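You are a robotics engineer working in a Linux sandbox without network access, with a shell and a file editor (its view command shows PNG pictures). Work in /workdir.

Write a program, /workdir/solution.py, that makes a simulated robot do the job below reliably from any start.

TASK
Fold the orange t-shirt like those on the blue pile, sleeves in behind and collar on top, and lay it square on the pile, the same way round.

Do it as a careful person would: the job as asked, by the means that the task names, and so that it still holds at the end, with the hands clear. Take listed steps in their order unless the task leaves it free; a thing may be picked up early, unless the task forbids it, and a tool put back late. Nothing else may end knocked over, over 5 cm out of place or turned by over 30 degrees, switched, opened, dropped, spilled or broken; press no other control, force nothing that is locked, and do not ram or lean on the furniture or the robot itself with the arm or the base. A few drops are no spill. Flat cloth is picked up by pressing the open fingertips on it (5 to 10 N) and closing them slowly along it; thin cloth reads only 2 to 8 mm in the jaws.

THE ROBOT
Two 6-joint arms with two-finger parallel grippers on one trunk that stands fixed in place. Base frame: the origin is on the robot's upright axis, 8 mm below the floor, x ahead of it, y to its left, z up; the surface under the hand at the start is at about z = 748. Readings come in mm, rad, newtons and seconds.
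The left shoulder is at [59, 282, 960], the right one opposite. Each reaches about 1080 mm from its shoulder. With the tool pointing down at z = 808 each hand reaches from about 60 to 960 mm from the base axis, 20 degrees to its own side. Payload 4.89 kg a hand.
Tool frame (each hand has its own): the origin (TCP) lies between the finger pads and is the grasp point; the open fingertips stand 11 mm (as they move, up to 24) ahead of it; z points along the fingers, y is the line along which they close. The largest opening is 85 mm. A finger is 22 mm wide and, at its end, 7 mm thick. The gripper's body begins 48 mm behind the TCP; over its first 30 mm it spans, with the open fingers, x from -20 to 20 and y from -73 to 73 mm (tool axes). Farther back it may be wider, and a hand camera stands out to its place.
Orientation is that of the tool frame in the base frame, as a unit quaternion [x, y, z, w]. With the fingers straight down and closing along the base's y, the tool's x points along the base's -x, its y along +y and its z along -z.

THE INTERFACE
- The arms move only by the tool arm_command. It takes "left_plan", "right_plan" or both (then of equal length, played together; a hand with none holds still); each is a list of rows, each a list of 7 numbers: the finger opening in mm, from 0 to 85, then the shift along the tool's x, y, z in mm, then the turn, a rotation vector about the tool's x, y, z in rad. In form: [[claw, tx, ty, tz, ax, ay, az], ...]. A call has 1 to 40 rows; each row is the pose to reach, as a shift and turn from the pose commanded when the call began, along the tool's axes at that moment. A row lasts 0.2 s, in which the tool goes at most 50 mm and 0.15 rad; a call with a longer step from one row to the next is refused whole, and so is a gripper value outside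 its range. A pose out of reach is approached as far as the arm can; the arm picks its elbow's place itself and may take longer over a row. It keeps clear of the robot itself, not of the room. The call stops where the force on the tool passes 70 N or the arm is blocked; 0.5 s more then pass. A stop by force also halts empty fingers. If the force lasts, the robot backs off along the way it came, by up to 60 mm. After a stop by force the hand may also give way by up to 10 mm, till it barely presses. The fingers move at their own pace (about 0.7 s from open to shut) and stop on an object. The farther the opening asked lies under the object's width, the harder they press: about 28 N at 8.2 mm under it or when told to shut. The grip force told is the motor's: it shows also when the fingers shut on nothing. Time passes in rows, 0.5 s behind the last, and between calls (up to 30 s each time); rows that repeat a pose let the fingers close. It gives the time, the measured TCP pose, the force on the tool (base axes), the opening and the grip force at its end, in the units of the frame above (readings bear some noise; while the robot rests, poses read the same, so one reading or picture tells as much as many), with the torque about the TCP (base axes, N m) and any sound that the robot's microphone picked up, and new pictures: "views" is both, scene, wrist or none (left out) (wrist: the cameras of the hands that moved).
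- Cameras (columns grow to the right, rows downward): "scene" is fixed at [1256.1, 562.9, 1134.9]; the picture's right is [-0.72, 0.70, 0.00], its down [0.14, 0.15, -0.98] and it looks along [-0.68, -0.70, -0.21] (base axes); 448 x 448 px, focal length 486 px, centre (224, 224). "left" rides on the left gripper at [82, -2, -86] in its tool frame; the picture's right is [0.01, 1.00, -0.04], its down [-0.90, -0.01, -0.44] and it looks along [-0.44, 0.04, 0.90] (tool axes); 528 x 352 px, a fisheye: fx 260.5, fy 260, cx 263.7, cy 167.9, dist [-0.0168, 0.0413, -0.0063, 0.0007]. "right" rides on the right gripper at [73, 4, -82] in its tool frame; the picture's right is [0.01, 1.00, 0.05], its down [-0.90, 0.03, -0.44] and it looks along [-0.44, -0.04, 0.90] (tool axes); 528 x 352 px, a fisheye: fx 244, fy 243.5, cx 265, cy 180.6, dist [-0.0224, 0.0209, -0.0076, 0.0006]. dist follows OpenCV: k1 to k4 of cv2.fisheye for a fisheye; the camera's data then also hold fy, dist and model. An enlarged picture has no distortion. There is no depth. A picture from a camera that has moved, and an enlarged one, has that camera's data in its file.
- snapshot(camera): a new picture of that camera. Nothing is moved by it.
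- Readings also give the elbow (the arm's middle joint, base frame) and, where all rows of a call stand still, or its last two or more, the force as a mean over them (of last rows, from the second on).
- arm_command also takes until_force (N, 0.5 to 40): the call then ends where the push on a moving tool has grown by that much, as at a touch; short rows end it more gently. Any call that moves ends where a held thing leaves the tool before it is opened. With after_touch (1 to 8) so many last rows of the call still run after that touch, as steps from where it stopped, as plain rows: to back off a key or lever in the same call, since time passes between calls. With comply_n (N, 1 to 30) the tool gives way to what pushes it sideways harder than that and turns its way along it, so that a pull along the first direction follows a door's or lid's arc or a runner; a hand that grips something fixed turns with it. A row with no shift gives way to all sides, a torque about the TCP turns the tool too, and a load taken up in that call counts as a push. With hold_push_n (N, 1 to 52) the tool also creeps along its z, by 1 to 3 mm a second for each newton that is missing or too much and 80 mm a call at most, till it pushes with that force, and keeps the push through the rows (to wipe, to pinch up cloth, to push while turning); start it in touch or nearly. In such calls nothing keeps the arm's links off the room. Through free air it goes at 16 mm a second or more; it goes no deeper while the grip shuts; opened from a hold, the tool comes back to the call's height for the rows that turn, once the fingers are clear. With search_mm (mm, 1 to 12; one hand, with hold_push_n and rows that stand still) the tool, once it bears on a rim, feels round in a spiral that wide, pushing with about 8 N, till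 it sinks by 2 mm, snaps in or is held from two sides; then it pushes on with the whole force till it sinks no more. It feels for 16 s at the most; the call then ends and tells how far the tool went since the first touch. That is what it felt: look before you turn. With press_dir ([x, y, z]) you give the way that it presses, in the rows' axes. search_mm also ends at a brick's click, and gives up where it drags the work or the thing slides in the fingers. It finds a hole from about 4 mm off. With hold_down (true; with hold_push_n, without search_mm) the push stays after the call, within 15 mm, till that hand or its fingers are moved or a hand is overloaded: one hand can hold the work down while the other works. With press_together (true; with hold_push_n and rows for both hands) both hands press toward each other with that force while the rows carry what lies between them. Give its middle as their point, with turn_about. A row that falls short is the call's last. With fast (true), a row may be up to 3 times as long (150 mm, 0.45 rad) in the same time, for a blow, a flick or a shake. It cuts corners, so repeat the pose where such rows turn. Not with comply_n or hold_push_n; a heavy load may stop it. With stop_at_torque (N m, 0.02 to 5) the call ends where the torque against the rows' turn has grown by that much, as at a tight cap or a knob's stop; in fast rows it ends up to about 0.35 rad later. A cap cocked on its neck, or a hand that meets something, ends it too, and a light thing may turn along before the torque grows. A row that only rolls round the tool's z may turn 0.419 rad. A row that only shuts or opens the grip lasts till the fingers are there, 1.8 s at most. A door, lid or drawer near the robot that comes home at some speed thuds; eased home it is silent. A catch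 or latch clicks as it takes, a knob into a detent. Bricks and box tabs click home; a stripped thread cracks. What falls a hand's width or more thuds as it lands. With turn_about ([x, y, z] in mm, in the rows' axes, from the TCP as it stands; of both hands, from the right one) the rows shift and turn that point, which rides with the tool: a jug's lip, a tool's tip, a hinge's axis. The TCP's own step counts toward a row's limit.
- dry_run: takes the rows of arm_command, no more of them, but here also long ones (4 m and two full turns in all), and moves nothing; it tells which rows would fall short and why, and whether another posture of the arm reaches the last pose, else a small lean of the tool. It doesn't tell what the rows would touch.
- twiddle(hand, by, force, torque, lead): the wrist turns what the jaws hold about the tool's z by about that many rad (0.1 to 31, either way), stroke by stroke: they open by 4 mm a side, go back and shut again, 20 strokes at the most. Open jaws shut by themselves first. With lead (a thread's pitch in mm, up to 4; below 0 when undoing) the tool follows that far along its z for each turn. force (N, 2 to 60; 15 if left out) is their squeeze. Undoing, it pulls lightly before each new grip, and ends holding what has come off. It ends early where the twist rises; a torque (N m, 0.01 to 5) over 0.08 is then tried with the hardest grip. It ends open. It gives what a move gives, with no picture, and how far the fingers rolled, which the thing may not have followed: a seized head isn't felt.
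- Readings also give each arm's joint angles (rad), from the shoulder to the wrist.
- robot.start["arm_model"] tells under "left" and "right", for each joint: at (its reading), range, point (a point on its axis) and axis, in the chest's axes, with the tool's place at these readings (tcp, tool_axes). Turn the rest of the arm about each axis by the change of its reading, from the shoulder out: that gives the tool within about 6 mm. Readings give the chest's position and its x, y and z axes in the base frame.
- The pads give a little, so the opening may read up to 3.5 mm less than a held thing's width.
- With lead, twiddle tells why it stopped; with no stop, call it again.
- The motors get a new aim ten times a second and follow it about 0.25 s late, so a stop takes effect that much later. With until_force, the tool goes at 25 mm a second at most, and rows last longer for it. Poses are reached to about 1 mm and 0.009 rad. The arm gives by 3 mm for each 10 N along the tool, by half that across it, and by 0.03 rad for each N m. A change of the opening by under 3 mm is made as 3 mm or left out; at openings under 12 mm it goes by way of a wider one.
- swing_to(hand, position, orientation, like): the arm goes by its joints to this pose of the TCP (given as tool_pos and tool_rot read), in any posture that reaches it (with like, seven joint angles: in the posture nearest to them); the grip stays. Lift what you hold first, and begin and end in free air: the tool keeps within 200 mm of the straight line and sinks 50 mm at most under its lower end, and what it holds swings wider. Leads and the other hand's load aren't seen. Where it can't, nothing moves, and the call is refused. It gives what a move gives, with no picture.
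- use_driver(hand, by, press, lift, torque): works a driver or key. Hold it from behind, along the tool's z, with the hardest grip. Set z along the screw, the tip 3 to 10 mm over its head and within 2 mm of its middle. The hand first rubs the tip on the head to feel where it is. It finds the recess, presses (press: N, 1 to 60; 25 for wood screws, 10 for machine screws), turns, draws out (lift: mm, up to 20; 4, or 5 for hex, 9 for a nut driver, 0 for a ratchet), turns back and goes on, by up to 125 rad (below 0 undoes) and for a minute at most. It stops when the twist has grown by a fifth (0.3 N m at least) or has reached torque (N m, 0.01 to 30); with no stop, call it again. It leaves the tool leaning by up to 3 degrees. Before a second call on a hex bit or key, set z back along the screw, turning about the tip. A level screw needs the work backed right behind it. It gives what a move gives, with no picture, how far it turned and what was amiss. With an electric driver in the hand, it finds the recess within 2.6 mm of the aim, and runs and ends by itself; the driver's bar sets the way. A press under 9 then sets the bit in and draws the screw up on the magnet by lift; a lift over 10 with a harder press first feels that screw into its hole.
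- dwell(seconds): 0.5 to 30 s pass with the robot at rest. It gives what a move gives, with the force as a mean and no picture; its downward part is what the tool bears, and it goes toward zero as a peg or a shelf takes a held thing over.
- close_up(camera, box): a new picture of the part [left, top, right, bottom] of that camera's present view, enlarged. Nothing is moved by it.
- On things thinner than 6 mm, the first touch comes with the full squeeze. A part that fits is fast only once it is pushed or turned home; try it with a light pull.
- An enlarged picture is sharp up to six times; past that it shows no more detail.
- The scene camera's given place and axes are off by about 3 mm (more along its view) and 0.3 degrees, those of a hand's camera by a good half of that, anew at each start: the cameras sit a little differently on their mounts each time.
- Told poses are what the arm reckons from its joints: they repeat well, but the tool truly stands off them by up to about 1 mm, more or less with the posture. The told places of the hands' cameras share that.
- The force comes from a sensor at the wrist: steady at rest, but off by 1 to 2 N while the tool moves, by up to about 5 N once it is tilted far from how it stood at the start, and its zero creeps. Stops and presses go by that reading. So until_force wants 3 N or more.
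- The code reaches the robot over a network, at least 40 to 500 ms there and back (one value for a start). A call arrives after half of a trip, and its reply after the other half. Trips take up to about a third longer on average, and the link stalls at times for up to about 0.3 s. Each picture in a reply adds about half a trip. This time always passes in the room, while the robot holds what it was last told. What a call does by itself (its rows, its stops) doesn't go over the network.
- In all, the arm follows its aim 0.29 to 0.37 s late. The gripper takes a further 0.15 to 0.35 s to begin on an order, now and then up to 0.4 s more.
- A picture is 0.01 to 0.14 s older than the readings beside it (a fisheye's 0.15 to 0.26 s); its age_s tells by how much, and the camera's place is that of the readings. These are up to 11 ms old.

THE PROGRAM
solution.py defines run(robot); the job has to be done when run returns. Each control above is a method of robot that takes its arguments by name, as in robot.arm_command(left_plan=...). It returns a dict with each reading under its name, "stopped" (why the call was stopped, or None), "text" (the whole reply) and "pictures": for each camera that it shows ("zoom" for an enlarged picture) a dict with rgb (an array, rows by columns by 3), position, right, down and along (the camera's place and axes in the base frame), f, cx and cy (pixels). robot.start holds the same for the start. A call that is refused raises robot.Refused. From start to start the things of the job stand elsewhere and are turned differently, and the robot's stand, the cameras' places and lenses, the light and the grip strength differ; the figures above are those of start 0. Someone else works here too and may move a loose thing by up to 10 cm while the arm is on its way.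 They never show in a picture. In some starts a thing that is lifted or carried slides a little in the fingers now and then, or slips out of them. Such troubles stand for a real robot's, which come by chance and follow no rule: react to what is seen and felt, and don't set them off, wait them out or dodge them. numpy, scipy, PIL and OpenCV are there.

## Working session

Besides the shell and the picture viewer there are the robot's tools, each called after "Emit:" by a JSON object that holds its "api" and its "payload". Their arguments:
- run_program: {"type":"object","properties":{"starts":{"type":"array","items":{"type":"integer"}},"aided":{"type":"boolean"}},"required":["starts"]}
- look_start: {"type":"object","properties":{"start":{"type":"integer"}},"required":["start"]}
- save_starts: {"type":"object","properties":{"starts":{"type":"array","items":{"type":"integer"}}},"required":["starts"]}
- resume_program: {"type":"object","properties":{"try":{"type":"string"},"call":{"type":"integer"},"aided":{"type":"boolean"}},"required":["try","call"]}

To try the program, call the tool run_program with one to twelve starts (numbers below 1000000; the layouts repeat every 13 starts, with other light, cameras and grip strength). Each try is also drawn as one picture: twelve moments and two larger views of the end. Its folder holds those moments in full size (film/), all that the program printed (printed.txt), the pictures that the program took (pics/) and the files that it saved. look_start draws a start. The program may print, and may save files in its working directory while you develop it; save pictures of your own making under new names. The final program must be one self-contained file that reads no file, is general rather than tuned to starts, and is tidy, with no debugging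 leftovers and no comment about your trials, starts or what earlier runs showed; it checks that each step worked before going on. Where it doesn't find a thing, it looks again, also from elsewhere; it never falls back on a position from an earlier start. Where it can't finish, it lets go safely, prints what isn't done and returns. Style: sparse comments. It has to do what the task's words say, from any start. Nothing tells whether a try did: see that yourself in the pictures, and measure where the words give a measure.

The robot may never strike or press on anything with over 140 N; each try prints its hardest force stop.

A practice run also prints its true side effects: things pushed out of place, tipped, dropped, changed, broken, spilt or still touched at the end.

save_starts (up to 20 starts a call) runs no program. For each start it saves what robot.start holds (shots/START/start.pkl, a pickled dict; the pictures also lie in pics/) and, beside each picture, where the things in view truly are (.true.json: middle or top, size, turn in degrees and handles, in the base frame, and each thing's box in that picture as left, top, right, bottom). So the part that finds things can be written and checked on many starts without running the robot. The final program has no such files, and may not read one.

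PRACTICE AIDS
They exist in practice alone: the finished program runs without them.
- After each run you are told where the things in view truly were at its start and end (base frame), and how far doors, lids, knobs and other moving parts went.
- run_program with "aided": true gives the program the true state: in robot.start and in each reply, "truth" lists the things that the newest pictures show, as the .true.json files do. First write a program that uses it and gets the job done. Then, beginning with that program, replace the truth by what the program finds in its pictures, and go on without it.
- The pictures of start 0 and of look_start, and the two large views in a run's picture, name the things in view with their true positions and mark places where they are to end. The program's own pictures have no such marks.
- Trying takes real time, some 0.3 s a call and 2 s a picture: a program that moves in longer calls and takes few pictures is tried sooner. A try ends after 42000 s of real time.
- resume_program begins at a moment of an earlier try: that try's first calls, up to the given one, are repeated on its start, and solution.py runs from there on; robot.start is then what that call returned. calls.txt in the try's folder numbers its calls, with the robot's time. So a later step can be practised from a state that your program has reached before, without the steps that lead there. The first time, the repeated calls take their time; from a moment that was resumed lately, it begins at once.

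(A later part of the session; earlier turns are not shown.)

```bash
cd /workdir; cat src/d_see.py src/e_shirt.py
```

```text
# ---------------------------------------------------------------- seeing

class Grid:
    """A raster over the bench: rows run away from the front edge (u), columns to the left (v)."""

    def __init__(self, low, high, cell):
        self.low, self.cell = np.array(low, float), cell
        self.points = np.stack(np.meshgrid(*(np.arange(a, b, cell) for a, b in zip(low, high)), indexing="ij"), -1)
        self.shape = self.points.shape[:2]

    def sample(self, image, points, order=1):
        index = (np.asarray(points)[..., :2] - self.low) / self.cell
        values = ndimage.map_coordinates(image, index.reshape(-1, 2).T, order=order, mode="nearest")
        return values.reshape(index.shape[:-1])

    def depth(self, mask):
        """The distance inside the mask's outline, negative outside."""
        inside, outside = (cv2.distanceTransform(m.astype(np.uint8), cv2.DIST_L2, 5) for m in (mask, ~mask))
        return (np.minimum(inside, 1e3) - np.minimum(outside, 1e3)) * self.cell

    def outline(self, mask):
        """Points round the mask, 3 mm apart, counterclockwise."""
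        loops = cv2.findContours(mask.astype(np.uint8), cv2.RETR_EXTERNAL, cv2.CHAIN_APPROX_NONE)[0]
        loop = max(loops, key=cv2.contourArea)[:, 0, ::-1] * self.cell + self.low
        return resample(ndimage.gaussian_filter1d(loop, 1.5, axis=0, mode="wrap"), 3.0)


def resample(loop, spacing):
    if (left_of(loop) * np.roll(loop, -1, 0)).sum() < 0:
        loop = loop[::-1]
    loop = np.vstack([loop, loop[:1]])
    way = np.r_[0, np.cumsum(norm(np.diff(loop, axis=0)))]
    at = np.linspace(0, way[-1], max(8, int(way[-1] / spacing)), endpoint=False)
    return np.stack([np.interp(at, way, c) for c in loop.T], -1)


def blur(image, sigma):
    return cv2.GaussianBlur(image.astype(np.float32), (0, 0), sigma)


def warmth(rgb):
    return (rgb[..., 0] - rgb[..., 2]) / (rgb[..., 0] + rgb[..., 2] + 12.0)


def largest(mask):
    labels, count = ndimage.label(mask)
    if not count:
        return mask
    return ndimage.binary_fill_holes(labels == 1 + np.bincount(labels.ravel())[1:].argmax())


def patch(tint, seen, cell, share):
    """The largest patch whose tint stands out from the bench's."""
    ground = np.median(tint[seen])
    level = blur(np.where(seen, tint, ground), 22 / cell)
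    core = largest(level > (ground + 2 * level.max()) / 3)
    away = ndimage.distance_transform_edt(~core) * cell
    around = seen & (away < 90) & (tint < (ground + level.max()) / 2)
    if level.max() < ground + 0.1 or not around.any():
        return np.zeros_like(seen)
    ground = np.median(tint[around])
    mask = seen & (tint > ground + share * (np.median(tint[core]) - ground))
    mask = ndimage.binary_opening(mask, iterations=2)
    return largest(ndimage.binary_propagation(core & mask, mask=mask))


class Bench:
    """The bench's frame (u from its front edge inward, v to the left, height over it) and what stands on it."""

    def __init__(self):
        self.origin, self.angle = np.array([0.0, 0.0, 748.0]), 0.0
        self.grid = Grid((-200, -760), (640, 760), 2.0)
        self.clutter = np.zeros(self.grid.shape, bool)
        self.pile = self.end = None
        self.skyline = {}
        self.room, self.lane = None, 0.0

    def world(self, p):
        p = np.asarray(p, float)
        return xyz(turned(p[..., :2], self.angle), p[..., 2]) + self.origin

    def local(self, p):
        p = p - self.origin
        return xyz(turned(p[..., :2], -self.angle), p[..., 2])

    def from_above(self, pic, grid, height):
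        """The picture laid on a level plane, and where the hand's own fingers leave that plane in view."""
        points = self.world(xyz(grid.points, height))
        px = project(pic, points).astype(np.float32)
        rows, columns = pic["rgb"].shape[:2]
        ray = points - pic["position"]
        seen = ((px > 1) & (px < [columns - 2, rows - 2])).all(-1) & (unit(ray) @ pic["along"] > 0.5)
        eye, ray = (pic["position"] - pic["tcp"]) @ pic["axes"], ray @ pic["axes"]
        _, y, z = np.moveaxis(eye + ray * (13 - eye[0]) / np.minimum(ray[..., :1], -1e-3), -1, 0)
        seen &= (z > 27 - pic["opening"] / 9) | (abs(y) > pic["opening"] / 2 + 20 + np.maximum(-5 - z, 0))
        return cv2.remap(pic["rgb"], px[..., 0], px[..., 1], cv2.INTER_LINEAR).astype(np.float32), seen

    def map_obstacles(self):
        grid = self.grid
        labels, count = ndimage.label(self.clutter)
        tall = np.r_[0, np.minimum(np.sqrt(np.bincount(labels.ravel())[1:]) * grid.cell * 0.8, 100)][labels]
        tall[self.pile.inside(grid.points) > -5] = self.pile.height
        self.room = -grid.depth(tall > 0)
        u, v = grid.points[:, 0, 0], grid.points[0, :, 1]
        self.lane = v[np.where(abs(v) < 130, self.room[(u > 0) & (u < 420)].min(0), -1e3).argmax()]
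        for radius in np.unique(RADII):
            disc = cv2.getStructuringElement(cv2.MORPH_ELLIPSE, (int(0.8 * radius) | 1,) * 2)
            self.skyline[radius] = cv2.dilate(tall.astype(np.uint8), disc)

    def intrusion(self, balls, radii):
        """How deep the balls reach into the bench, the things on it, or the space beyond the pile."""
        u, v, z = np.moveaxis(balls, -1, 0)
        floor = np.zeros_like(z)
        if self.skyline:
            floor = np.stack([self.grid.sample(self.skyline[r], balls[..., k, :], 0) for k, r in enumerate(radii)], -1)
        depth = np.minimum(floor + 10.0 + radii - z, u + radii + 10)
        if self.end:
            aside, before = np.sign(self.end) * (self.end - v), -55 - u
            apart = np.where((aside > 0) & (before > 0), np.hypot(aside, before), np.maximum(aside, before))
            depth = np.maximum(depth, radii - apart)
        return np.maximum(depth.max(-1), 0)


def find_edge(views, grid):
    """The bench's front edge, a long line between warm floor and grey top: its normal's angle and offset."""
    spots, slopes = [], []
    for rgb, seen in views:
        slope = -np.stack(np.gradient(blur(warmth(rgb), 1.5)), -1)
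        size, way = norm(slope), unit(slope) * grid.cell
        crest = (size > 0.012) & ndimage.binary_erosion(seen, iterations=6)
        for k in (1, -1):
            crest &= size >= grid.sample(size, grid.points + k * way)
        spots.append(grid.points[crest])
        slopes.append(unit(slope[crest]))
    spots, slopes = np.vstack(spots), np.vstack(slopes)
    best = (0, 0.0, 0.0)
    for angle in np.arange(-1.2, 1.2, 0.01):
        votes, bins = np.histogram(spots[slopes @ towards(angle) > 0.95] @ towards(angle), np.arange(-100, 1100, 4))
        votes = np.convolve(votes, [1, 1, 1], "same")
        best = max(best, (votes.max(), angle, bins[votes.argmax()] + 2.0))
    votes, angle, offset = best
    if votes * grid.cell < 400:
        return None
    for band in (12, 7):
        line = spots[(abs(spots @ towards(angle) - offset) < band) & (slopes @ towards(angle) > 0.9)]
        angle += wrap(bearing(np.linalg.eigh(np.cov(line.T))[1][:, 0]) - angle, np.pi)
        offset = line.mean(0) @ towards(angle)
    return angle, offset


def find_clutter(rgb, region, cell):
    light = np.log(blur(rgb, 1.2) + 30)
    sharp = np.sqrt(sum(g ** 2 for g in np.gradient(light, axis=(0, 1)))).max(-1)
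    mask = ndimage.binary_fill_holes(ndimage.binary_closing((sharp > 0.05) & region, iterations=3))
    labels, _ = ndimage.label(mask)
    return mask & (np.bincount(labels.ravel())[labels] * cell ** 2 > 700)


class Oblong(namedtuple("Oblong", "middle angle size height")):
    """A folded shirt: angle points to its collar, size is (length, width)."""

    def own(self, points):
        return turned(points - self.middle, -self.angle)

    def place(self, points):
        return turned(np.asarray(points, float), self.angle) + self.middle

    def inside(self, points):
        return (self.size / 2 - abs(self.own(points))).min(-1)


def fit_oblong(outline, height):
    """Squares up on the straight sides; the collar is the end with the notch."""
    sides = unit(np.roll(outline, -6, 0) - np.roll(outline, 6, 0))
    angle = np.angle(np.exp(4j * bearing(sides)).sum()) / 4
    for _ in range(3):
        off = wrap(bearing(sides) - angle, np.pi / 2)
        angle += off[abs(off) < max(0.15, np.median(abs(off)))].mean()

    def notch(a):
        p = turned(outline, -a)
        p = p - (p.max(0) + p.min(0)) / 2
        return p[:, 0].max() - p[(p[:, 0] > 0) & (abs(p[:, 1]) < 20), 0].mean()

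    angle = wrap(max(angle + np.arange(4) * np.pi / 2, key=notch))
    p = turned(outline, -angle)
    return Oblong(turned((p.max(0) + p.min(0)) / 2, angle), angle, np.ptp(p, axis=0), height)


# ---------------------------------------------------------------- the shirt

# Half the outline of a flat t-shirt: (toward the collar, to the side) from between the collar's tips.
LENGTH, BODY = 438.0, 158.0
PROFILE = np.array([(-13, 0), (-12, 30), (0, 49), (-46, 135), (-112, 235), (-188, 197), (-176, BODY), (-LENGTH, BODY)])
PATTERN = resample(np.vstack([PROFILE, PROFILE[:0:-1] * [1, -1]]), 3.0)
HEM, WAIST = PATTERN[:, 0] < 2 - LENGTH, PATTERN[:, 0] < -240
SHOULDERS = (PATTERN[:, 0] > -60) & (abs(PATTERN[:, 1]) > 55)
TRUNK = np.array([(a, b) for a in np.linspace(25 - LENGTH, -65, 12) for b in (-132, -66, 0, 66, 132)])


def normals(loop, reach=3):
    return -left_of(unit(np.roll(loop, -reach, 0) - np.roll(loop, reach, 0)))


def filled(grid, loop):
    corners = np.round((loop - grid.low) / grid.cell)[:, ::-1].astype(np.int32)
    return cv2.fillPoly(np.zeros(grid.shape, np.uint8), [corners], 1) > 0


def cloth_mask(rgb, seen):
    """The orange patch in a raster of 1 mm, with its washed-out highlights."""
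    tint = blur(warmth(rgb), 1.2)
    core = patch(tint, seen, 1.0, 0.5)
    away = ndimage.distance_transform_edt(~core)
    bare = seen & (away > 14)
    if not core.any() or not bare.any():
        return core
    usual = np.median(tint[bare & (away < 60)])
    bare &= abs(tint - usual) < 0.12
    washed = seen & (blur(rgb[..., 0], 1.2) > 249) & (tint > 1.3 * max(usual, 0) + 0.012) & (away < 120)
    tint -= (blur(tint * bare, 25) + 1e-3 * usual) / (blur(bare, 25) + 1e-3)
    faint = seen & (tint > 0.06) & (away < 40)
    mask = faint & (tint > 0.45 * ndimage.maximum_filter(tint * seen, 11))
    glare = ndimage.binary_opening(ndimage.binary_erosion(faint, iterations=2) & ~core, iterations=2)
    glare = ndimage.binary_dilation(glare & (rgb[..., 0] > np.median(rgb[core][:, 0])), iterations=2)
    washed = ndimage.binary_opening(washed, iterations=5)
    mask = ndimage.binary_opening(ndimage.binary_closing(mask | core | glare | washed, iterations=4), iterations=2)
    return largest(blur(ndimage.binary_propagation(core, mask=mask), 2) > 0.5)


class Frame(namedtuple("Frame", "origin angle")):
    def own(self, points):
        return turned(points - self.origin, -self.angle)

    def place(self, points):
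        return turned(np.asarray(points, float), self.angle) + self.origin


class Sight:
    """The shirt's silhouette on the bench."""

    def __init__(self, grid, mask, views=()):
        self.grid, self.mask, self.views, self.depth = grid, mask, views, grid.depth(mask)
        self.outline = grid.outline(mask)
        self.normals = normals(self.outline)
        self.cut = self.outline[:, 0] < 11
        self.tree = cKDTree(np.c_[self.outline, 22 * self.normals][~self.cut])
        self.cloth = grid.points[::8, ::8][mask[::8, ::8]]
        self.middle, self.area = self.cloth.mean(0), mask.sum() * grid.cell ** 2

    def inside(self, points):
        return self.grid.sample(self.depth, points)

    def snap(self, point, inset):
        """The nearest place that lies so far inside the outline."""
        ring = self.grid.points[abs(self.depth - min(inset, self.depth.max())) < 0.8]
        return ring[norm(ring - point).argmin()]

    def nearest(self, frame, points, facing):
        """For points of a pattern, how far the like-facing outline is, and where."""
        apart, index = self.tree.query(np.c_[frame.place(points), 22 * turned(facing, frame.angle)])
        return apart, self.tree.data[index, :2]

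    def align(self, frame, points, facing):
        for slack in (20, 14, 10, 8, 7, 7):
            apart, seen = self.nearest(frame, points, facing)
            placed, way = frame.place(points), turned(facing, frame.angle)
            pivot = placed.mean(0)
            terms = np.c_[way, (left_of(placed - pivot) * way).sum(1) / 100]
            weighted = terms.T / (1 + (apart / slack) ** 2) ** 2
            du, dv, turn = np.linalg.solve(weighted @ terms + np.eye(3), weighted @ ((seen - placed) * way).sum(1))
            frame = Frame(pivot + [du, dv] + turned(frame.origin - pivot, turn / 100), wrap(frame.angle + turn / 100))
        return frame

    def fit(self, pattern, leeway=np.pi):
        """Where the pattern shares the most outline with the silhouette, its collar about toward the robot."""
        facing, sheet = normals(pattern), Grid((-700, -500), (300, 500), 5.0)
        beyond = -sheet.depth(filled(sheet, pattern))
        seen, seen_facing = self.outline[~self.cut][::3], self.normals[~self.cut][::3]
        guesses = []
        for angle in np.pi + np.arange(-leeway, leeway, 0.105):
            i, j = np.nonzero(seen_facing @ turned(facing[::3], angle).T > 0.95)
            origins = seen[i] - turned(pattern[::3], angle)[j]
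            votes, us, vs = np.histogram2d(*origins.T, bins=[np.arange(c - 700, c + 700, 10) for c in self.middle])
            votes = blur(votes, 1.0)
            for k, m in np.argwhere((votes == ndimage.maximum_filter(votes, 7)) & (votes > 0.7 * votes.max())):
                guesses.append((votes[k, m], us[k] + 5, vs[m] + 5, angle))

        def merit(frame):
            shared = 3 * np.exp(-(self.nearest(frame, pattern, facing)[0] / 10) ** 2).sum()
            return shared - self.area * np.clip(sheet.sample(beyond, frame.own(self.cloth)) / 20, 0, 1).mean() / 60

        frames = [self.align(Frame(np.array([u, v]), angle), pattern[::2], facing[::2])
                  for _, u, v, angle in sorted(guesses)[-40:]]
        return max(frames, key=merit)

    def match(self, frame, part=slice(None)):
        """The share of that part of the flat shirt's outline which the silhouette follows."""
        points, facing = PATTERN[part], normals(PATTERN)[part]
        return np.mean(self.nearest(self.align(frame, points, facing), points, facing)[0] < 12)

    def extent(self, frame, start, way):
        """How far the cloth reaches along a line in the frame."""
        steps = np.arange(300.0)
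        return np.argmax(self.inside(frame.place(np.array(start) + steps[:, None] * np.array(way))) < 0) - 0.5

    def edges(self, frame, stations):
        """How far the cloth reaches to either side of the frame's axis at these places along it."""
        return {side: np.array([self.extent(frame, (a, 0), (0, side)) for a in stations]) for side in (1, -1)}

    def hem(self, frame):
        """The middle of the hem's edge, in the frame."""
        a = 90 - LENGTH - np.median([self.extent(frame, (90 - LENGTH, b), (-1, 0)) for b in range(-60, 61, 20)])
        edges = self.edges(frame, a + np.array([30, 45, 60]))
        return np.array([a, np.median(edges[1] - edges[-1]) / 2])

    def spine(self, half, sides):
        """The frame that runs from the hem to the collar of a shirt whose sides are folded in to that half width."""
        beyond = np.max([-half + 0 * PATTERN[:, 1], *(side * PATTERN[:, 1] - half for side in sides)], 0)
        frame = self.fit(resample(PATTERN[beyond < 0], 3.0), 1.0)
        top = ~WAIST & (beyond < -8)
        collar = self.align(frame, PATTERN[top], normals(PATTERN)[top]).place([-15, 0])
        hem = self.hem(frame)
        if len(sides) == 1:
            hem[1] = sides[0] * (np.median(self.edges(frame, hem[0] + np.array([30, 60, 90]))[sides[0]]) - half)
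        along = unit(collar - frame.place(hem))
        return Frame(collar + 15 * along, bearing(along))

    def neckline(self, frame):
        """How plainly a front neckline shows below the collar: the step in brightness that runs all round it."""
        fan = towards(np.pi + np.linspace(-1.25, 1.25, 36))[:, None] * np.arange(14.0, 70.0)[:, None]
        points = frame.place(fan + [-30, 0])
        steps = []
        for rgb, _ in self.views:
            light = blur(np.log(self.grid.sample(rgb[..., 1], points) + 10), 1.0)
            rise = (light[:, 4:] - light[:, :-4]) * (self.inside(points) > 5)[:, 4:]
            steps.append(np.percentile(abs(rise).max(1), 30))
        return np.mean(steps)

    def oblong(self, angle):
        """The rectangle round the folded shirt, whose collar points about along the angle."""
        angle += wrap(fit_oblong(self.outline, 0.0).angle - angle, np.pi / 2)
        p = turned(self.outline, -angle)
        return Oblong(turned((p.max(0) + p.min(0)) / 2, angle), angle, np.ptp(p, axis=0), 0.0)

    def tips(self):
        """The two ends of the silhouette, the one farther from the bench's edge first."""
        apart = norm(self.outline[:, None] - self.outline)
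        ends = self.outline[list(np.unravel_index(apart.argmax(), apart.shape))]
        return ends[np.argsort(-ends[:, 0])]
```

```bash
cd /workdir; cat src/f_eyes.py
```

```text
class Eyes:
    def __init__(self, robot, arms, bench):
        self.robot, self.arms, self.bench = robot, arms, bench
        self.posts = {}

    def picture(self, hand, wide=None, points=None):
        """A hand camera's picture or, given its wide one, an enlargement that holds the points."""
        if wide is None:
            pic = self.robot.snapshot(camera=hand)["pictures"][hand]
        else:
            px = project(wide, self.bench.world(points))
            frame = np.array(wide["rgb"].shape[1::-1])
            half = np.clip(np.ptp(px, axis=0).max() / 2 + 10, 30, frame.min() / 2)
            middle = np.clip((px.max(0) + px.min(0)) / 2, half, frame - half)
            box = [int(round(c)) for c in (*(middle - half), *(middle + half))]
            pic = self.robot.close_up(camera=hand, box=box)["pictures"]["zoom"]
        tcp, rot = self.arms.measured(hand)
        return {**pic, "tcp": tcp, "axes": rot.as_matrix(), "opening": self.arms.opening(hand)}

    def post(self, hand, wish, far):
        """The reachable place nearest to the wish from which the camera sees the bench as far as u = far."""
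        shifts = np.array(list(itertools.product(range(-360, 121, 30), range(-300, 301, 50), [0])), float)
        for tip in wish + shifts[np.argsort(norm(shifts))]:
            pitch = 0.0
            for _ in range(4):
                eye = tip[[0, 2]] + turned(np.array([-80.0, 108.0]), pitch)
                pitch = max(0.0, np.arctan2(far - eye[0], eye[1]) - 0.53)
            if self.arms.shape(hand, tip, 0.0, [pitch, 0.0])[1] == 0:
                return Aim(tip, 0.0, 85.0, np.array([pitch, 0.0]))
        raise Setback("there is no place to look from")

    def overview(self, grid):
        pics = [self.picture(h) for h in HANDS]
        return pics, [self.bench.from_above(pic, grid, 0.0) for pic in pics]

    def patches(self, views, sign):
        """The orange (sign 1) or blue (sign -1) patch in each view."""
        grid = self.bench.grid
        top = (grid.points[..., 0] > 8) & (grid.points[..., 0] < 560)
        return [patch(sign * blur(warmth(rgb), 1), seen & top, grid.cell, 0.4) for rgb, seen in views]

    def common(self, masks):
        both = np.all(masks, 0)
        mask = both if both.sum() * self.bench.grid.cell ** 2 > 8000 else max(masks, key=np.sum)
        return mask if mask.sum() * self.bench.grid.cell ** 2 > 8000 else None

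    def find_bench(self):
        arms, bench, grid = self.arms, self.bench, self.bench.grid
        floor = Grid((250, -700), (1150, 700), 2.5)
        arms.move({h: Aim(xyz(arms.now(h).tip, max(arms.now(h).tip[2], 330.0))) for h in HANDS}, tolerance=40)
        for x, pitch, yaw in ((500, 0.25, 0.0), (440, 0.1, 0.4), (520, 0.4, -0.4)):
            bench.origin, bench.angle = np.array([0.0, 0.0, bench.origin[2]]), 0.0
            arms.move({h: Aim(np.array([x, 160 * SIDE[h], 540.0]), yaw, 85.0, pitch * towards(yaw)) for h in HANDS},
                      tolerance=40)
            pics, views = self.overview(floor)
            edge = find_edge(views, floor)
            if edge is None:
                continue
            bench.origin, bench.angle = xyz(edge[1] * towards(edge[0]), bench.origin[2]), edge[0]
            views = [bench.from_above(pic, grid, 25.0) for pic in pics]
            shirt, pile = (self.common(self.patches(views, sign)) for sign in (1, -1))
            if shirt is not None and pile is not None:
                break
        else:
            raise Setback("the bench with the orange shirt and the blue pile is not to be seen")
        shift = np.array([0.0, grid.points[shirt][:, 1].mean()])
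        bench.origin = bench.world(xyz(shift, 0.0))
        bench.pile = fit_oblong(grid.outline(pile) - shift, 55.0)
        bench.end = bench.pile.middle[1] + 243 * np.sign(bench.pile.middle[1])
        self.posts = {h: self.post(h, np.array([40.0, 150 * SIDE[h], 530.0]), 560) for h in HANDS}
        self.feel_bench(self.scan()[1])
        arms.move(self.posts)
        edge = find_edge(self.overview(grid)[1], grid)
        if edge and abs(edge[1]) < 40:
            bench.origin, bench.angle = bench.world(xyz(edge[1] * towards(edge[0]), 0.0)), bench.angle + edge[0]
        self.look_at_pile()
        self.feel_pile()
        self.look_at_pile()

    def feel(self, hand, spot, high, low):
        arms, yaw = self.arms, self.arms.ahead(hand, spot)
        arms.move({hand: Aim(xyz(spot, high + 90), yaw, 0.0), OTHER[hand]: arms.rest(OTHER[hand])},
                  {hand: Aim(xyz(spot, high))})
        if arms.move({hand: Aim(xyz(spot, low), lean=arms.now(hand).lean)}, step=2.5, tolerance=60, until_force=3.0):
            raise Setback("nothing was felt under the hand")
        height = arms.now(hand).tip[2]
        arms.move({hand: Aim(xyz(spot, high + 110))})
        return height

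    def feel_bench(self, shirt):
        arms, bench, grid = self.arms, self.bench, self.bench.grid
        bare = np.minimum.reduce([bench.room - 20, -grid.depth(shirt), 1.5 * grid.points[..., 0]])
        heights = {}
        for h in HANDS:
            merit = np.minimum(bare, 70) + 0.3 * np.minimum(arms.spare(h, grid.points), 140) - 0.05 * norm(grid.points)
            heights[h] = self.feel(h, grid.points.reshape(-1, 2)[merit.argmax()], 35.0, -50.0)
        mean = np.mean(list(heights.values()))
        bench.origin = bench.origin + mean * UP
        arms.bias = {h: heights[h] - mean for h in HANDS}
        self.posts = {h: self.post(h, np.array([40.0, 150 * SIDE[h], 530.0]), 560) for h in HANDS}

    def pile_hand(self):
        return max(HANDS, key=lambda h: self.arms.spare(h, self.bench.pile.place([90, 0])))

    def feel_pile(self):
        bench = self.bench
        bench.pile = bench.pile._replace(height=self.feel(self.pile_hand(), bench.pile.middle, 110.0, 5.0))

    def scan(self):
        """Looks from both posts, brings the map of the bench up to date and finds the orange patch."""
        bench, grid = self.bench, self.bench.grid
        self.arms.move(self.posts, tolerance=25)
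        pics, views = self.overview(grid)
        oranges, blues = self.patches(views, 1), self.patches(views, -1)
        if self.common(oranges) is None:
            raise Setback("the orange shirt is not to be seen on the bench")
        clear = (grid.depth(np.any(oranges + blues, 0)) < -22) & (grid.points[..., 0] > 14)
        clear &= ndimage.binary_erosion(views[0][1] & views[1][1], iterations=5)
        found = [find_clutter(rgb, clear, grid.cell) for rgb, _ in views]
        bench.clutter = np.where(clear, ndimage.binary_opening(np.all(found, 0), iterations=6), bench.clutter)
        bench.map_obstacles()
        return pics, np.any(oranges, 0)

    def look(self, height=5.0):
        bench = self.bench
        pics, rough = self.scan()
        rim = bench.grid.outline(bench.grid.depth(rough) > -60)
        grid = Grid((-10, rim[:, 1].mean() - 400), (610, rim[:, 1].mean() + 400), 1.0)
        self.robot.dwell(seconds=2.5)  # lets the exposure follow
        return self.silhouette(grid, [bench.from_above(self.picture(h, wide, xyz(rim, 0.0)), grid, height)
                                      for h, wide in zip(HANDS, pics)])

    def glance(self, middle):
        """What the cameras see of the cloth round that place from where the hands are at work."""
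        grid = Grid(middle - 190, middle + 190, 1.0)
        return self.silhouette(grid, [self.bench.from_above(self.picture(h), grid, 6.0) for h in HANDS])

    @staticmethod
    def silhouette(grid, views):
        depth = 0.0
        for rgb, seen in views:
            mask = cloth_mask(rgb, seen & (grid.points[..., 0] > 6))
            blinded = ~mask & (blur(rgb.min(-1), 2) > 243)
            depth = depth + seen * np.where(blinded, 0.15, 1.0) * np.clip(grid.depth(mask), -30, 30)
        mask = largest(depth > 0)
        if mask.sum() < 8000:
            raise Setback("the orange shirt is not to be seen")
        return Sight(grid, mask, views)

    def view_pile(self, lift):
        pile, hand = self.bench.pile, self.pile_hand()
        self.arms.move({hand: self.post(hand, xyz(pile.middle + [10, 0], 400.0), pile.middle[0] + 230),
                        OTHER[hand]: self.arms.rest(OTHER[hand])})
        grid = Grid(pile.middle - 260, pile.middle + 260, 1.0)
        self.robot.dwell(seconds=1.5)
        return grid, *self.bench.from_above(self.picture(hand), grid, pile.height + lift)

    def look_at_pile(self):
        bench = self.bench
        for _ in range(3):
            grid, rgb, seen = self.view_pile(-5.0)
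            mask = patch(-blur(warmth(rgb), 1), seen & (grid.points[..., 0] > 0), grid.cell, 0.5)
            if mask.sum() < 8000:
                raise Setback("the blue pile is not to be seen")
            before, bench.pile = bench.pile, fit_oblong(grid.outline(mask), bench.pile.height)
            bench.map_obstacles()
            if norm(bench.pile.middle - before.middle) < 35:
                break
```

```bash
cd /workdir; cat src/g_cloth.py
```

```text
# ---------------------------------------------------------------- handling cloth

HOVER, HANG, PINCH, JAWS, INSET = 100.0, 480.0, 0.5, 26.0, 12.0
CLIMB = ((320, 40), (200, 95), (120, 115), (70, 112), (30, 78), (8, 38), (0, 16))  # (way to go, height over the pile)


def at(spots, height, **more):
    return {**{h: Aim(xyz(p, height)) for h, p in spots.items()}, **more}


def shifted(leg, by, up=0.0):
    return {k: aim._replace(tip=aim.tip + xyz(by, up)) if k in HANDS else aim for k, aim in leg.items()}


def raised(leg, by):
    return shifted(leg, np.zeros(2), by)


def arc(start, end, height, drag=0.0):
    """The path of an edge that is turned over from start to end; in rising it draws the cloth back by drag."""
    t = np.pi * np.array([[0.31 if drag else 0.25], [0.38], [0.5], [0.62], [0.75], [0.88], [1.0]])
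    span, back = end - start, drag * unit(start - end)
    bow = np.c_[start + back + span * (1 - np.cos(t)) / 2, np.maximum(height * t / np.pi, 0.41 * norm(span) * np.sin(t))]
    return np.vstack([xyz(start, PINCH), xyz(start + 0.04 * span + 0.3 * back, 0.15 * norm(span)), bow])


class Hands:
    def __init__(self, arms, bench):
        self.arms, self.bench, self.hanging = arms, bench, False

    def approaches(self, spots, inward, opening=JAWS, dip=0.12, slack=np.pi / 2, height=PINCH):
        """Ways to set open jaws on the spots, if possible so that they close across the cloth's edge."""
        arms, choices = self.arms, []
        for h, p in spots.items():
            ahead = arms.ahead(h, p)
            choices.append([])
            for square in bearing(inward[h]) + np.array([0.5, -0.5]) * np.pi:
                aims = [(Aim(xyz(p, height), ahead + wrap(square + off - ahead), opening, None, dip * inward[h]), off)
                        for off in np.linspace(-slack, slack, 9)]
                choices[-1].append(min(aims, key=lambda item: arms.cost(h, item[0]) + 2 * item[1] ** 2)[0])
        idle = {h: arms.rest(h) for h in HANDS if h not in spots}
        return [[{**{h: Aim(a.tip + HOVER * UP, a.yaw, opening) for h, a in zip(spots, aims)}, **idle},
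                 {h: a._replace(tip=xyz(a.tip, 28.0)) for h, a in zip(spots, aims)},
                 {**dict(zip(spots, aims)), "step": 7}] for aims in itertools.product(*choices)]

    def touch(self, hand):
        """Lowers the hand till it bears on the cloth, and tells the height."""
        now = self.arms.now(hand)
        self.arms.move({**{h: self.arms.now(h) for h in HANDS}, hand: now._replace(tip=xyz(now.tip, -4.0 - now.claw / 8))},
                       step=4.0, until_force=3.5, tolerance=30)
        return self.arms.now(hand).tip[2]

    def jaws(self, hands, opening):
        self.arms.move({h: self.arms.now(h)._replace(claw=opening if h in hands else None) for h in HANDS}, tolerance=30)

    def pinch(self, legs, least=0.6):
        """Plays the approach with which the legs begin and shuts the jaws, anew if they hold too little."""
        arms, hands = self.arms, [h for h in HANDS if h in legs[1]]
        arms.move(*legs[:3], then=legs[3:])
        self.jaws(hands, 0.0)
        for h in hands:
            if arms.opening(h) <= least:
                still, dip = {k: arms.now(k) for k in HANDS}, legs[2][h].dip
                again = still[h]._replace(claw=legs[0][h].claw + 12, lean=still[h].lean - 0.6 * dip)
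                arms.move(*({**still, h: again._replace(tip=again.tip + xyz(8 * unit(dip), z)), "rows": 4} for z in (20, -1)))
                self.jaws([h], 0.0)
        return all(arms.holds(h) for h in hands)

    def check(self, hands):
        for h in hands:
            if not self.arms.holds(h):
                raise Setback(f"the {h} hand holds no cloth")

    def let_go(self, wipes, opening=JAWS):
        """Opens, and strokes the pinched edge flat along the wipes."""
        arms = self.arms
        tips = {h: arms.now(h).tip for h in wipes}
        self.jaws(wipes, opening)
        ends = {h: tips[h] + xyz(wipes[h], 0.0) for h in wipes}
        arms.move({**{h: Aim(p) for h, p in ends.items()}, "step": 10}, {h: Aim(p + 90 * UP) for h, p in ends.items()},
                  tolerance=30)

    def reach(self, tracks):
        """The reach that is to spare when each hand takes one of the two tracks."""
        return max(min(self.arms.spare(h, t).min() for h, t in zip(hands, tracks)) for hands in (HANDS, HANDS[::-1]))

    def plan_fold(self, paths, **pinch):
        """The legs that pinch where the two paths begin and follow them."""
        ways = []
        for hands in (HANDS, HANDS[::-1]):
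            tracks = dict(zip(hands, paths))
            if min(self.arms.spare(h, path).min() for h, path in tracks.items()) > 0:
                spots = {h: path[0, :2] for h, path in tracks.items()}
                carry = [{**{h: Aim(p) for h, p in zip(hands, points)}, "step": 22} for points in zip(*paths)]
                inward = {h: unit((path[-1] - path[-3])[:2]) for h, path in tracks.items()}
                ways += [down + carry[1:] for down in self.approaches(spots, inward, **pinch)]
        return self.arms.easiest(ways)

    def fold(self, legs, wipe, drift=lambda: np.zeros(2), least=0.6):
        """Plays a planned fold, following the drift of the cloth below. False if it had to be taken back."""
        arms = self.arms
        onward = {h: unit((legs[-1][h].tip - legs[-3][h].tip)[:2]) for h in HANDS}
        if not self.pinch(legs, least):
            self.let_go({h: 0 * onward[h] for h in HANDS})
            return False
        arms.move(*legs[3:7], then=legs[7:])
        if not all(arms.holds(h) for h in HANDS):
            arms.move(legs[4], legs[3], raised(legs[2], 10.0))
            self.let_go({h: -wipe * onward[h] for h in HANDS})
            return False
        shift = drift()
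        if shift @ onward["left"] > 5 and arms.plan([shifted(leg, shift) for leg in legs[7:]])[1] > 3:
            arms.move(shifted(legs[4], -(shift @ onward["left"] + 5) * onward["left"]), legs[6], then=legs[7:])
            shift = drift()
        arms.move(*(shifted(leg, k * shift) for k, leg in zip((0.5, 0.9, 1, 1), legs[7:])), tolerance=30)
        self.let_go({h: wipe * onward[h] for h in HANDS})
        return True

    def plan_slide(self, spots, before, after, opening=JAWS):
        """Ways to press open fingertips on the spots and slide the cloth from one frame to the other."""
        turn = after.angle - before.angle
        frames = [Frame(before.origin + k * (after.origin - before.origin), before.angle + k * turn)
                  for k in np.linspace(0, 1, 2 + int(abs(turn) / 0.25))[1:]]
        across = {h: towards(self.arms.ahead(h, p) + (np.pi - turn) / 2) for h, p in spots.items()}
        return [down + [{**{h: Aim(xyz(f.place(before.own(p)), PINCH), down[0][h].yaw + f.angle - before.angle)
                            for h, p in spots.items()}, "step": 18} for f in frames]
                for down in self.approaches(spots, across, opening, dip=0.0)]

    def slide(self, legs, thickness=0.0):
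        arms = self.arms
        hands = [h for h in HANDS if h in legs[1]]
        arms.move(legs[0], raised(legs[1], thickness), then=legs[2:])
        heights = {h: self.touch(h) - 2.0 for h in hands}
        arms.move(*({**leg, **{h: leg[h]._replace(tip=xyz(leg[h].tip, heights[h])) for h in hands}} for leg in legs[2:]),
                  {h: Aim(xyz(legs[-1][h].tip, HOVER + 20)) for h in hands})

    def pat(self, frame, spots, floor=0.0):
        """Presses the cloth flat with open fingertips at the spots (along, across, height) of the frame."""
        arms = self.arms
        tips = [xyz(frame.place(spot[:2]), floor + spot[2]) for spot in spots]
        ways = [down[:1] + [{h: Aim(tip + z * UP), "step": step} for tip in tips for z, step in ((50, 45), (0, 12), (50, 30))]
                + [{h: Aim(tips[-1] + HOVER * UP)}] for h in HANDS
                for down in self.approaches({h: tips[0][:2]}, {h: left_of(towards(frame.angle))}, 45.0, 0.0, height=floor + 8)]
        legs = arms.easiest(ways)
        if legs:
            arms.move(*legs)

    def abreast(self, u, height, width, **more):
        """Both hands astride the lane; u may differ between them."""
        u = np.broadcast_to(u, 2)
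        half = np.sqrt(width ** 2 - (u[0] - u[1]) ** 2) / 2
        return at({h: [u[k], self.bench.lane + SIDE[h] * half] for k, h in enumerate(HANDS)}, height, **more)

    def plan_hold(self, grips, inward):
        """The legs that pinch the two grips and hang the shirt up by them."""
        line = grips["left"] - grips["right"]
        turn = wrap(np.pi / 2 - bearing(line))
        top = self.abreast(40.0, HANG, max(norm(line) - 30, 150.0), step=36)
        return self.arms.easiest([down + [{**top, **{h: top[h]._replace(yaw=down[0][h].yaw + turn) for h in HANDS}}]
                                  for down in self.approaches(grips, inward)])

    def hold_up(self, legs, widest):
        """Lifts the shirt and draws it taut between the hands; tells how far apart they are to stay."""
        arms = self.arms
        self.pinch(legs)
        self.check(HANDS)
        self.hanging = True
        arms.move(*legs[3:])
        self.check(HANDS)
        apart = self.abreast(40.0, HANG, widest, step=3)
        slack = arms.move({**apart, **{h: apart[h]._replace(lean=arms.now(h).lean) for h in HANDS}},
                          until_force=3.5, tolerance=40)
        width = norm(arms.now("left").tip - arms.now("right").tip) - (0 if slack else 14)
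        arms.move(self.abreast(30.0, HANG, width))
        self.check(HANDS)
        return width

    def lay_out(self, width, goal):
        """Draws the hanging shirt over the bench's edge, which smooths it, till the hands are at u = goal."""
        arms, lane = self.arms, self.bench.lane
        us = np.arange(goal, 100.0, -5.0)
        far = np.array([us[np.argmax(arms.spare(h, np.c_[us, 0 * us + lane + SIDE[h] * width / 2]) > 22)] for h in HANDS])
        far = np.minimum(far, far.min() + np.clip(2 * (goal - far.min() - 140), 0, 0.4 * width))
        arms.move(self.abreast(-80.0, HANG - 60, width), self.abreast(-80.0, 100.0, width),
                  self.abreast(50.0, 40.0, width, step=30), self.abreast(far.min() - 20, 30.0, width, step=30),
                  self.abreast(far, 12.0, width, step=20))
        self.check(HANDS)
        self.hanging = False
        long = HANDS[int(arms.spare("right", [goal, lane]) > arms.spare("left", [goal, lane]))]
        rest, overhangs = goal - far.mean(), goal - far.mean() > 150
        wipe = np.array([16.0, 0.0])
        self.let_go({h: wipe for h in ([long] if overhangs else HANDS)})
        if rest > 30:
            spot = np.array([far.mean() - 45, lane])
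            idle = {} if overhangs else {OTHER[long]: arms.rest(OTHER[long])}
            arms.move({long: Aim(xyz(spot, HOVER), arms.ahead(long, spot), 50.0), **idle}, at({long: spot}, 30.0))
            height = self.touch(long) - 2.0
            arms.move({long: arms.now(long)._replace(tip=xyz(spot, height))})
            if overhangs:
                self.let_go({OTHER[long]: wipe})
            arms.move({**at({long: spot + [rest, 0]}, height, step=20)}, at({long: spot + [rest, 0]}, HOVER))

    def single_pulls(self, sight):
        """Pulls by one hand, which the cloth trails: the spots pressed, the cloth's frames, and the effort."""
        spread = norm(sight.cloth - sight.middle).mean() ** 2
        for spot in (sight.snap(p, 35.0) for p in sight.outline[::22]):
            for off in (0.0, -0.3, 0.3, -0.6, 0.6):
                way, angle = turned(unit(spot - sight.middle), off), 0.0
                creasing = max(1.0, np.ptp(sight.outline @ left_of(way)) / 230) ** 2
                for length in range(25, 200, 25):
                    arm = turned(spot - sight.middle, angle)
                    angle += 25 * left_of(arm) @ way / (spread + arm @ arm)
                    after = Frame(spot + length * way, angle)
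                    hand = max(HANDS, key=lambda h: self.arms.spare(h, [spot, after.origin]).min())
                    yield [{hand: spot}], Frame(spot, 0.0), after, creasing * (0.1 * length + 15 * abs(off))

    def double_pulls(self, sight):
        """The same for both hands, at two places along the leading edge."""
        inner = sight.cloth[sight.inside(sight.cloth) > 30]
        for way in towards(np.arange(16) * np.pi / 8):
            across = (inner - sight.middle) @ left_of(way)
            ends = [[inner[np.argmax(inner @ way - 4 * abs(across - k * end))] for k in (0.7, 0.5, 0.3)]
                    for end in (across.max(), across.min())]
            pairs = sorted(itertools.product(*ends), key=lambda pair: -norm(pair[0] - pair[1]))
            spots = [dict(zip(hands, pair)) for pair in pairs for hands in (HANDS, HANDS[::-1]) if norm(pair[0] - pair[1]) > 150]
            for length, bend in itertools.product(range(25, 200, 25), (0.0, -1.0, 1.0)):
                after = Frame(sight.middle + length * way, bend * length / 800)
                yield spots, Frame(sight.middle, 0.0), after, (0.1 + 0.05 * abs(bend)) * length

    def bring(self, sight, frame, lack, works, thickness=0.0):
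        """Pulls the shirt over free bench to where its frame lacks least and, if possible, the next step works."""
        arms, bench, rim, options = self.arms, self.bench, sight.outline[::8], []
        room = min(8.0, bench.grid.sample(bench.room, rim).min())
        for choices, before, after, effort in itertools.chain(self.single_pulls(sight), self.double_pulls(sight)):
            def carried(p):
                return after.place(before.own(p))

            moved = carried(rim)
            if bench.grid.sample(bench.room, moved).min() < room or moved[:, 0].min() < -20 or moved[:, 0].max() > 570:
                continue
            choices = [spots for spots in choices if all(min(p[0], carried(p)[0]) > 25 and arms.spare(h, [p, carried(p)]).min() > 20
                                                         for h, p in spots.items())]
            if choices:
                goal = Frame(carried(frame.origin), frame.angle + after.angle)
                options.append((lack(goal) + effort, goal, choices[:4], before, after))
        options = sorted(options, key=lambda option: option[0])[:30]
        for _, _, choices, before, after in itertools.chain((option for option in options if works(option[1])), options):
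            for spots in choices:
                legs = arms.easiest(self.plan_slide(spots, before, after, 50.0))
                if legs:
                    return self.slide(legs, thickness)
        raise Setback("the shirt cannot be pulled into reach")

    def swivel(self, sight, angle):
        """Turns the spread shirt on the bench under both hands, as much of the angle as one stroke allows."""
        before = Frame(sight.middle, 0.0)
        rim = [sight.snap(sight.middle + 150 * towards(a), 45.0) for a in np.arange(12) * np.pi / 6]
        for most in (1.1, 0.8, 0.5):
            after = Frame(np.array([235.0, self.bench.lane]), np.clip(angle, -most, most))
            pairs = [(rim[k], rim[(k + n) % 12]) for k in range(12) for n in (4, 6, 8)]
            pairs = [dict(zip(HANDS, pair)) for pair in sorted(pairs, key=lambda pair: -norm(pair[0] - pair[1]))]
            for spots in pairs:
                if all(self.arms.spare(h, [p, after.place(before.own(p))]).min() > 25 for h, p in spots.items()):
                    legs = self.arms.easiest(self.plan_slide(spots, before, after))
                    if legs:
                        return self.slide(legs)
        raise Setback("the shirt cannot be turned")

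    def plan_stack(self, packet, grip, inset, goal):
        """The legs that draw the folded shirt up on the pile by its side: steeply, so as not to push the pile along."""
        pile, side, spot = self.bench.pile, np.sign(grip[1]), packet.place(grip)
        inward, back = (-side * left_of(towards(angle)) for angle in (packet.angle, pile.angle))
        climb = [xyz(goal + d * back, pile.height + z) for d, z in CLIMB if d < (spot - goal) @ back]
        turn = wrap(pile.angle - packet.angle)
        return self.arms.easiest([down + [{h: Aim(p, down[0][h].yaw + turn), "step": 16} for p in climb] for h in HANDS
                                  for down in self.approaches({h: spot}, {h: inward}, 2 * inset + 14, 0.28, 0.0)])

    def stack(self, legs):
        arms, hand = self.arms, next(h for h in HANDS if h in legs[1])
        self.pinch(legs)
        self.check([hand])
        arms.move(*legs[3:-5], then=legs[-5:])
        self.check([hand])
        arms.move(*legs[-5:])
        self.let_go({hand: 12 * unit((legs[-1][hand].tip - legs[-3][hand].tip)[:2])}, 40.0)

    def put_down(self):
        """Lays what the hands still hold along the front of the bench, and lets go."""
        arms, lane = self.arms, self.bench.lane
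        tips = {h: arms.now(h).tip for h in HANDS}
        holding = [h for h in HANDS if arms.holds(h)]
        if self.hanging and len(holding) == 1:
            h, = holding
            arms.move({k: Aim(xyz(tips[k], HANG if k == h else max(tips[k][2], 250.0))) for k in HANDS}, tolerance=40)
            arms.move({**at({h: [130, lane]}, 560.0), OTHER[h]: arms.rest(OTHER[h])},
                      *(at({h: [130, lane + SIDE[h] * v]}, z, step=30) for v, z in ((-190, 540), (220, 90), (250, 15))),
                      tolerance=40)
        elif self.hanging and holding:
            width = norm(tips["left"] - tips["right"])
            arms.move(self.abreast(40.0, HANG, width), self.abreast(150.0, 20.0, width), tolerance=40)
        self.hanging = False
        low = [h for h in HANDS if arms.claw[h] == 0 or arms.now(h).tip[2] < 60]
        if low:
            self.let_go({h: np.zeros(2) for h in low}, 40.0)
```

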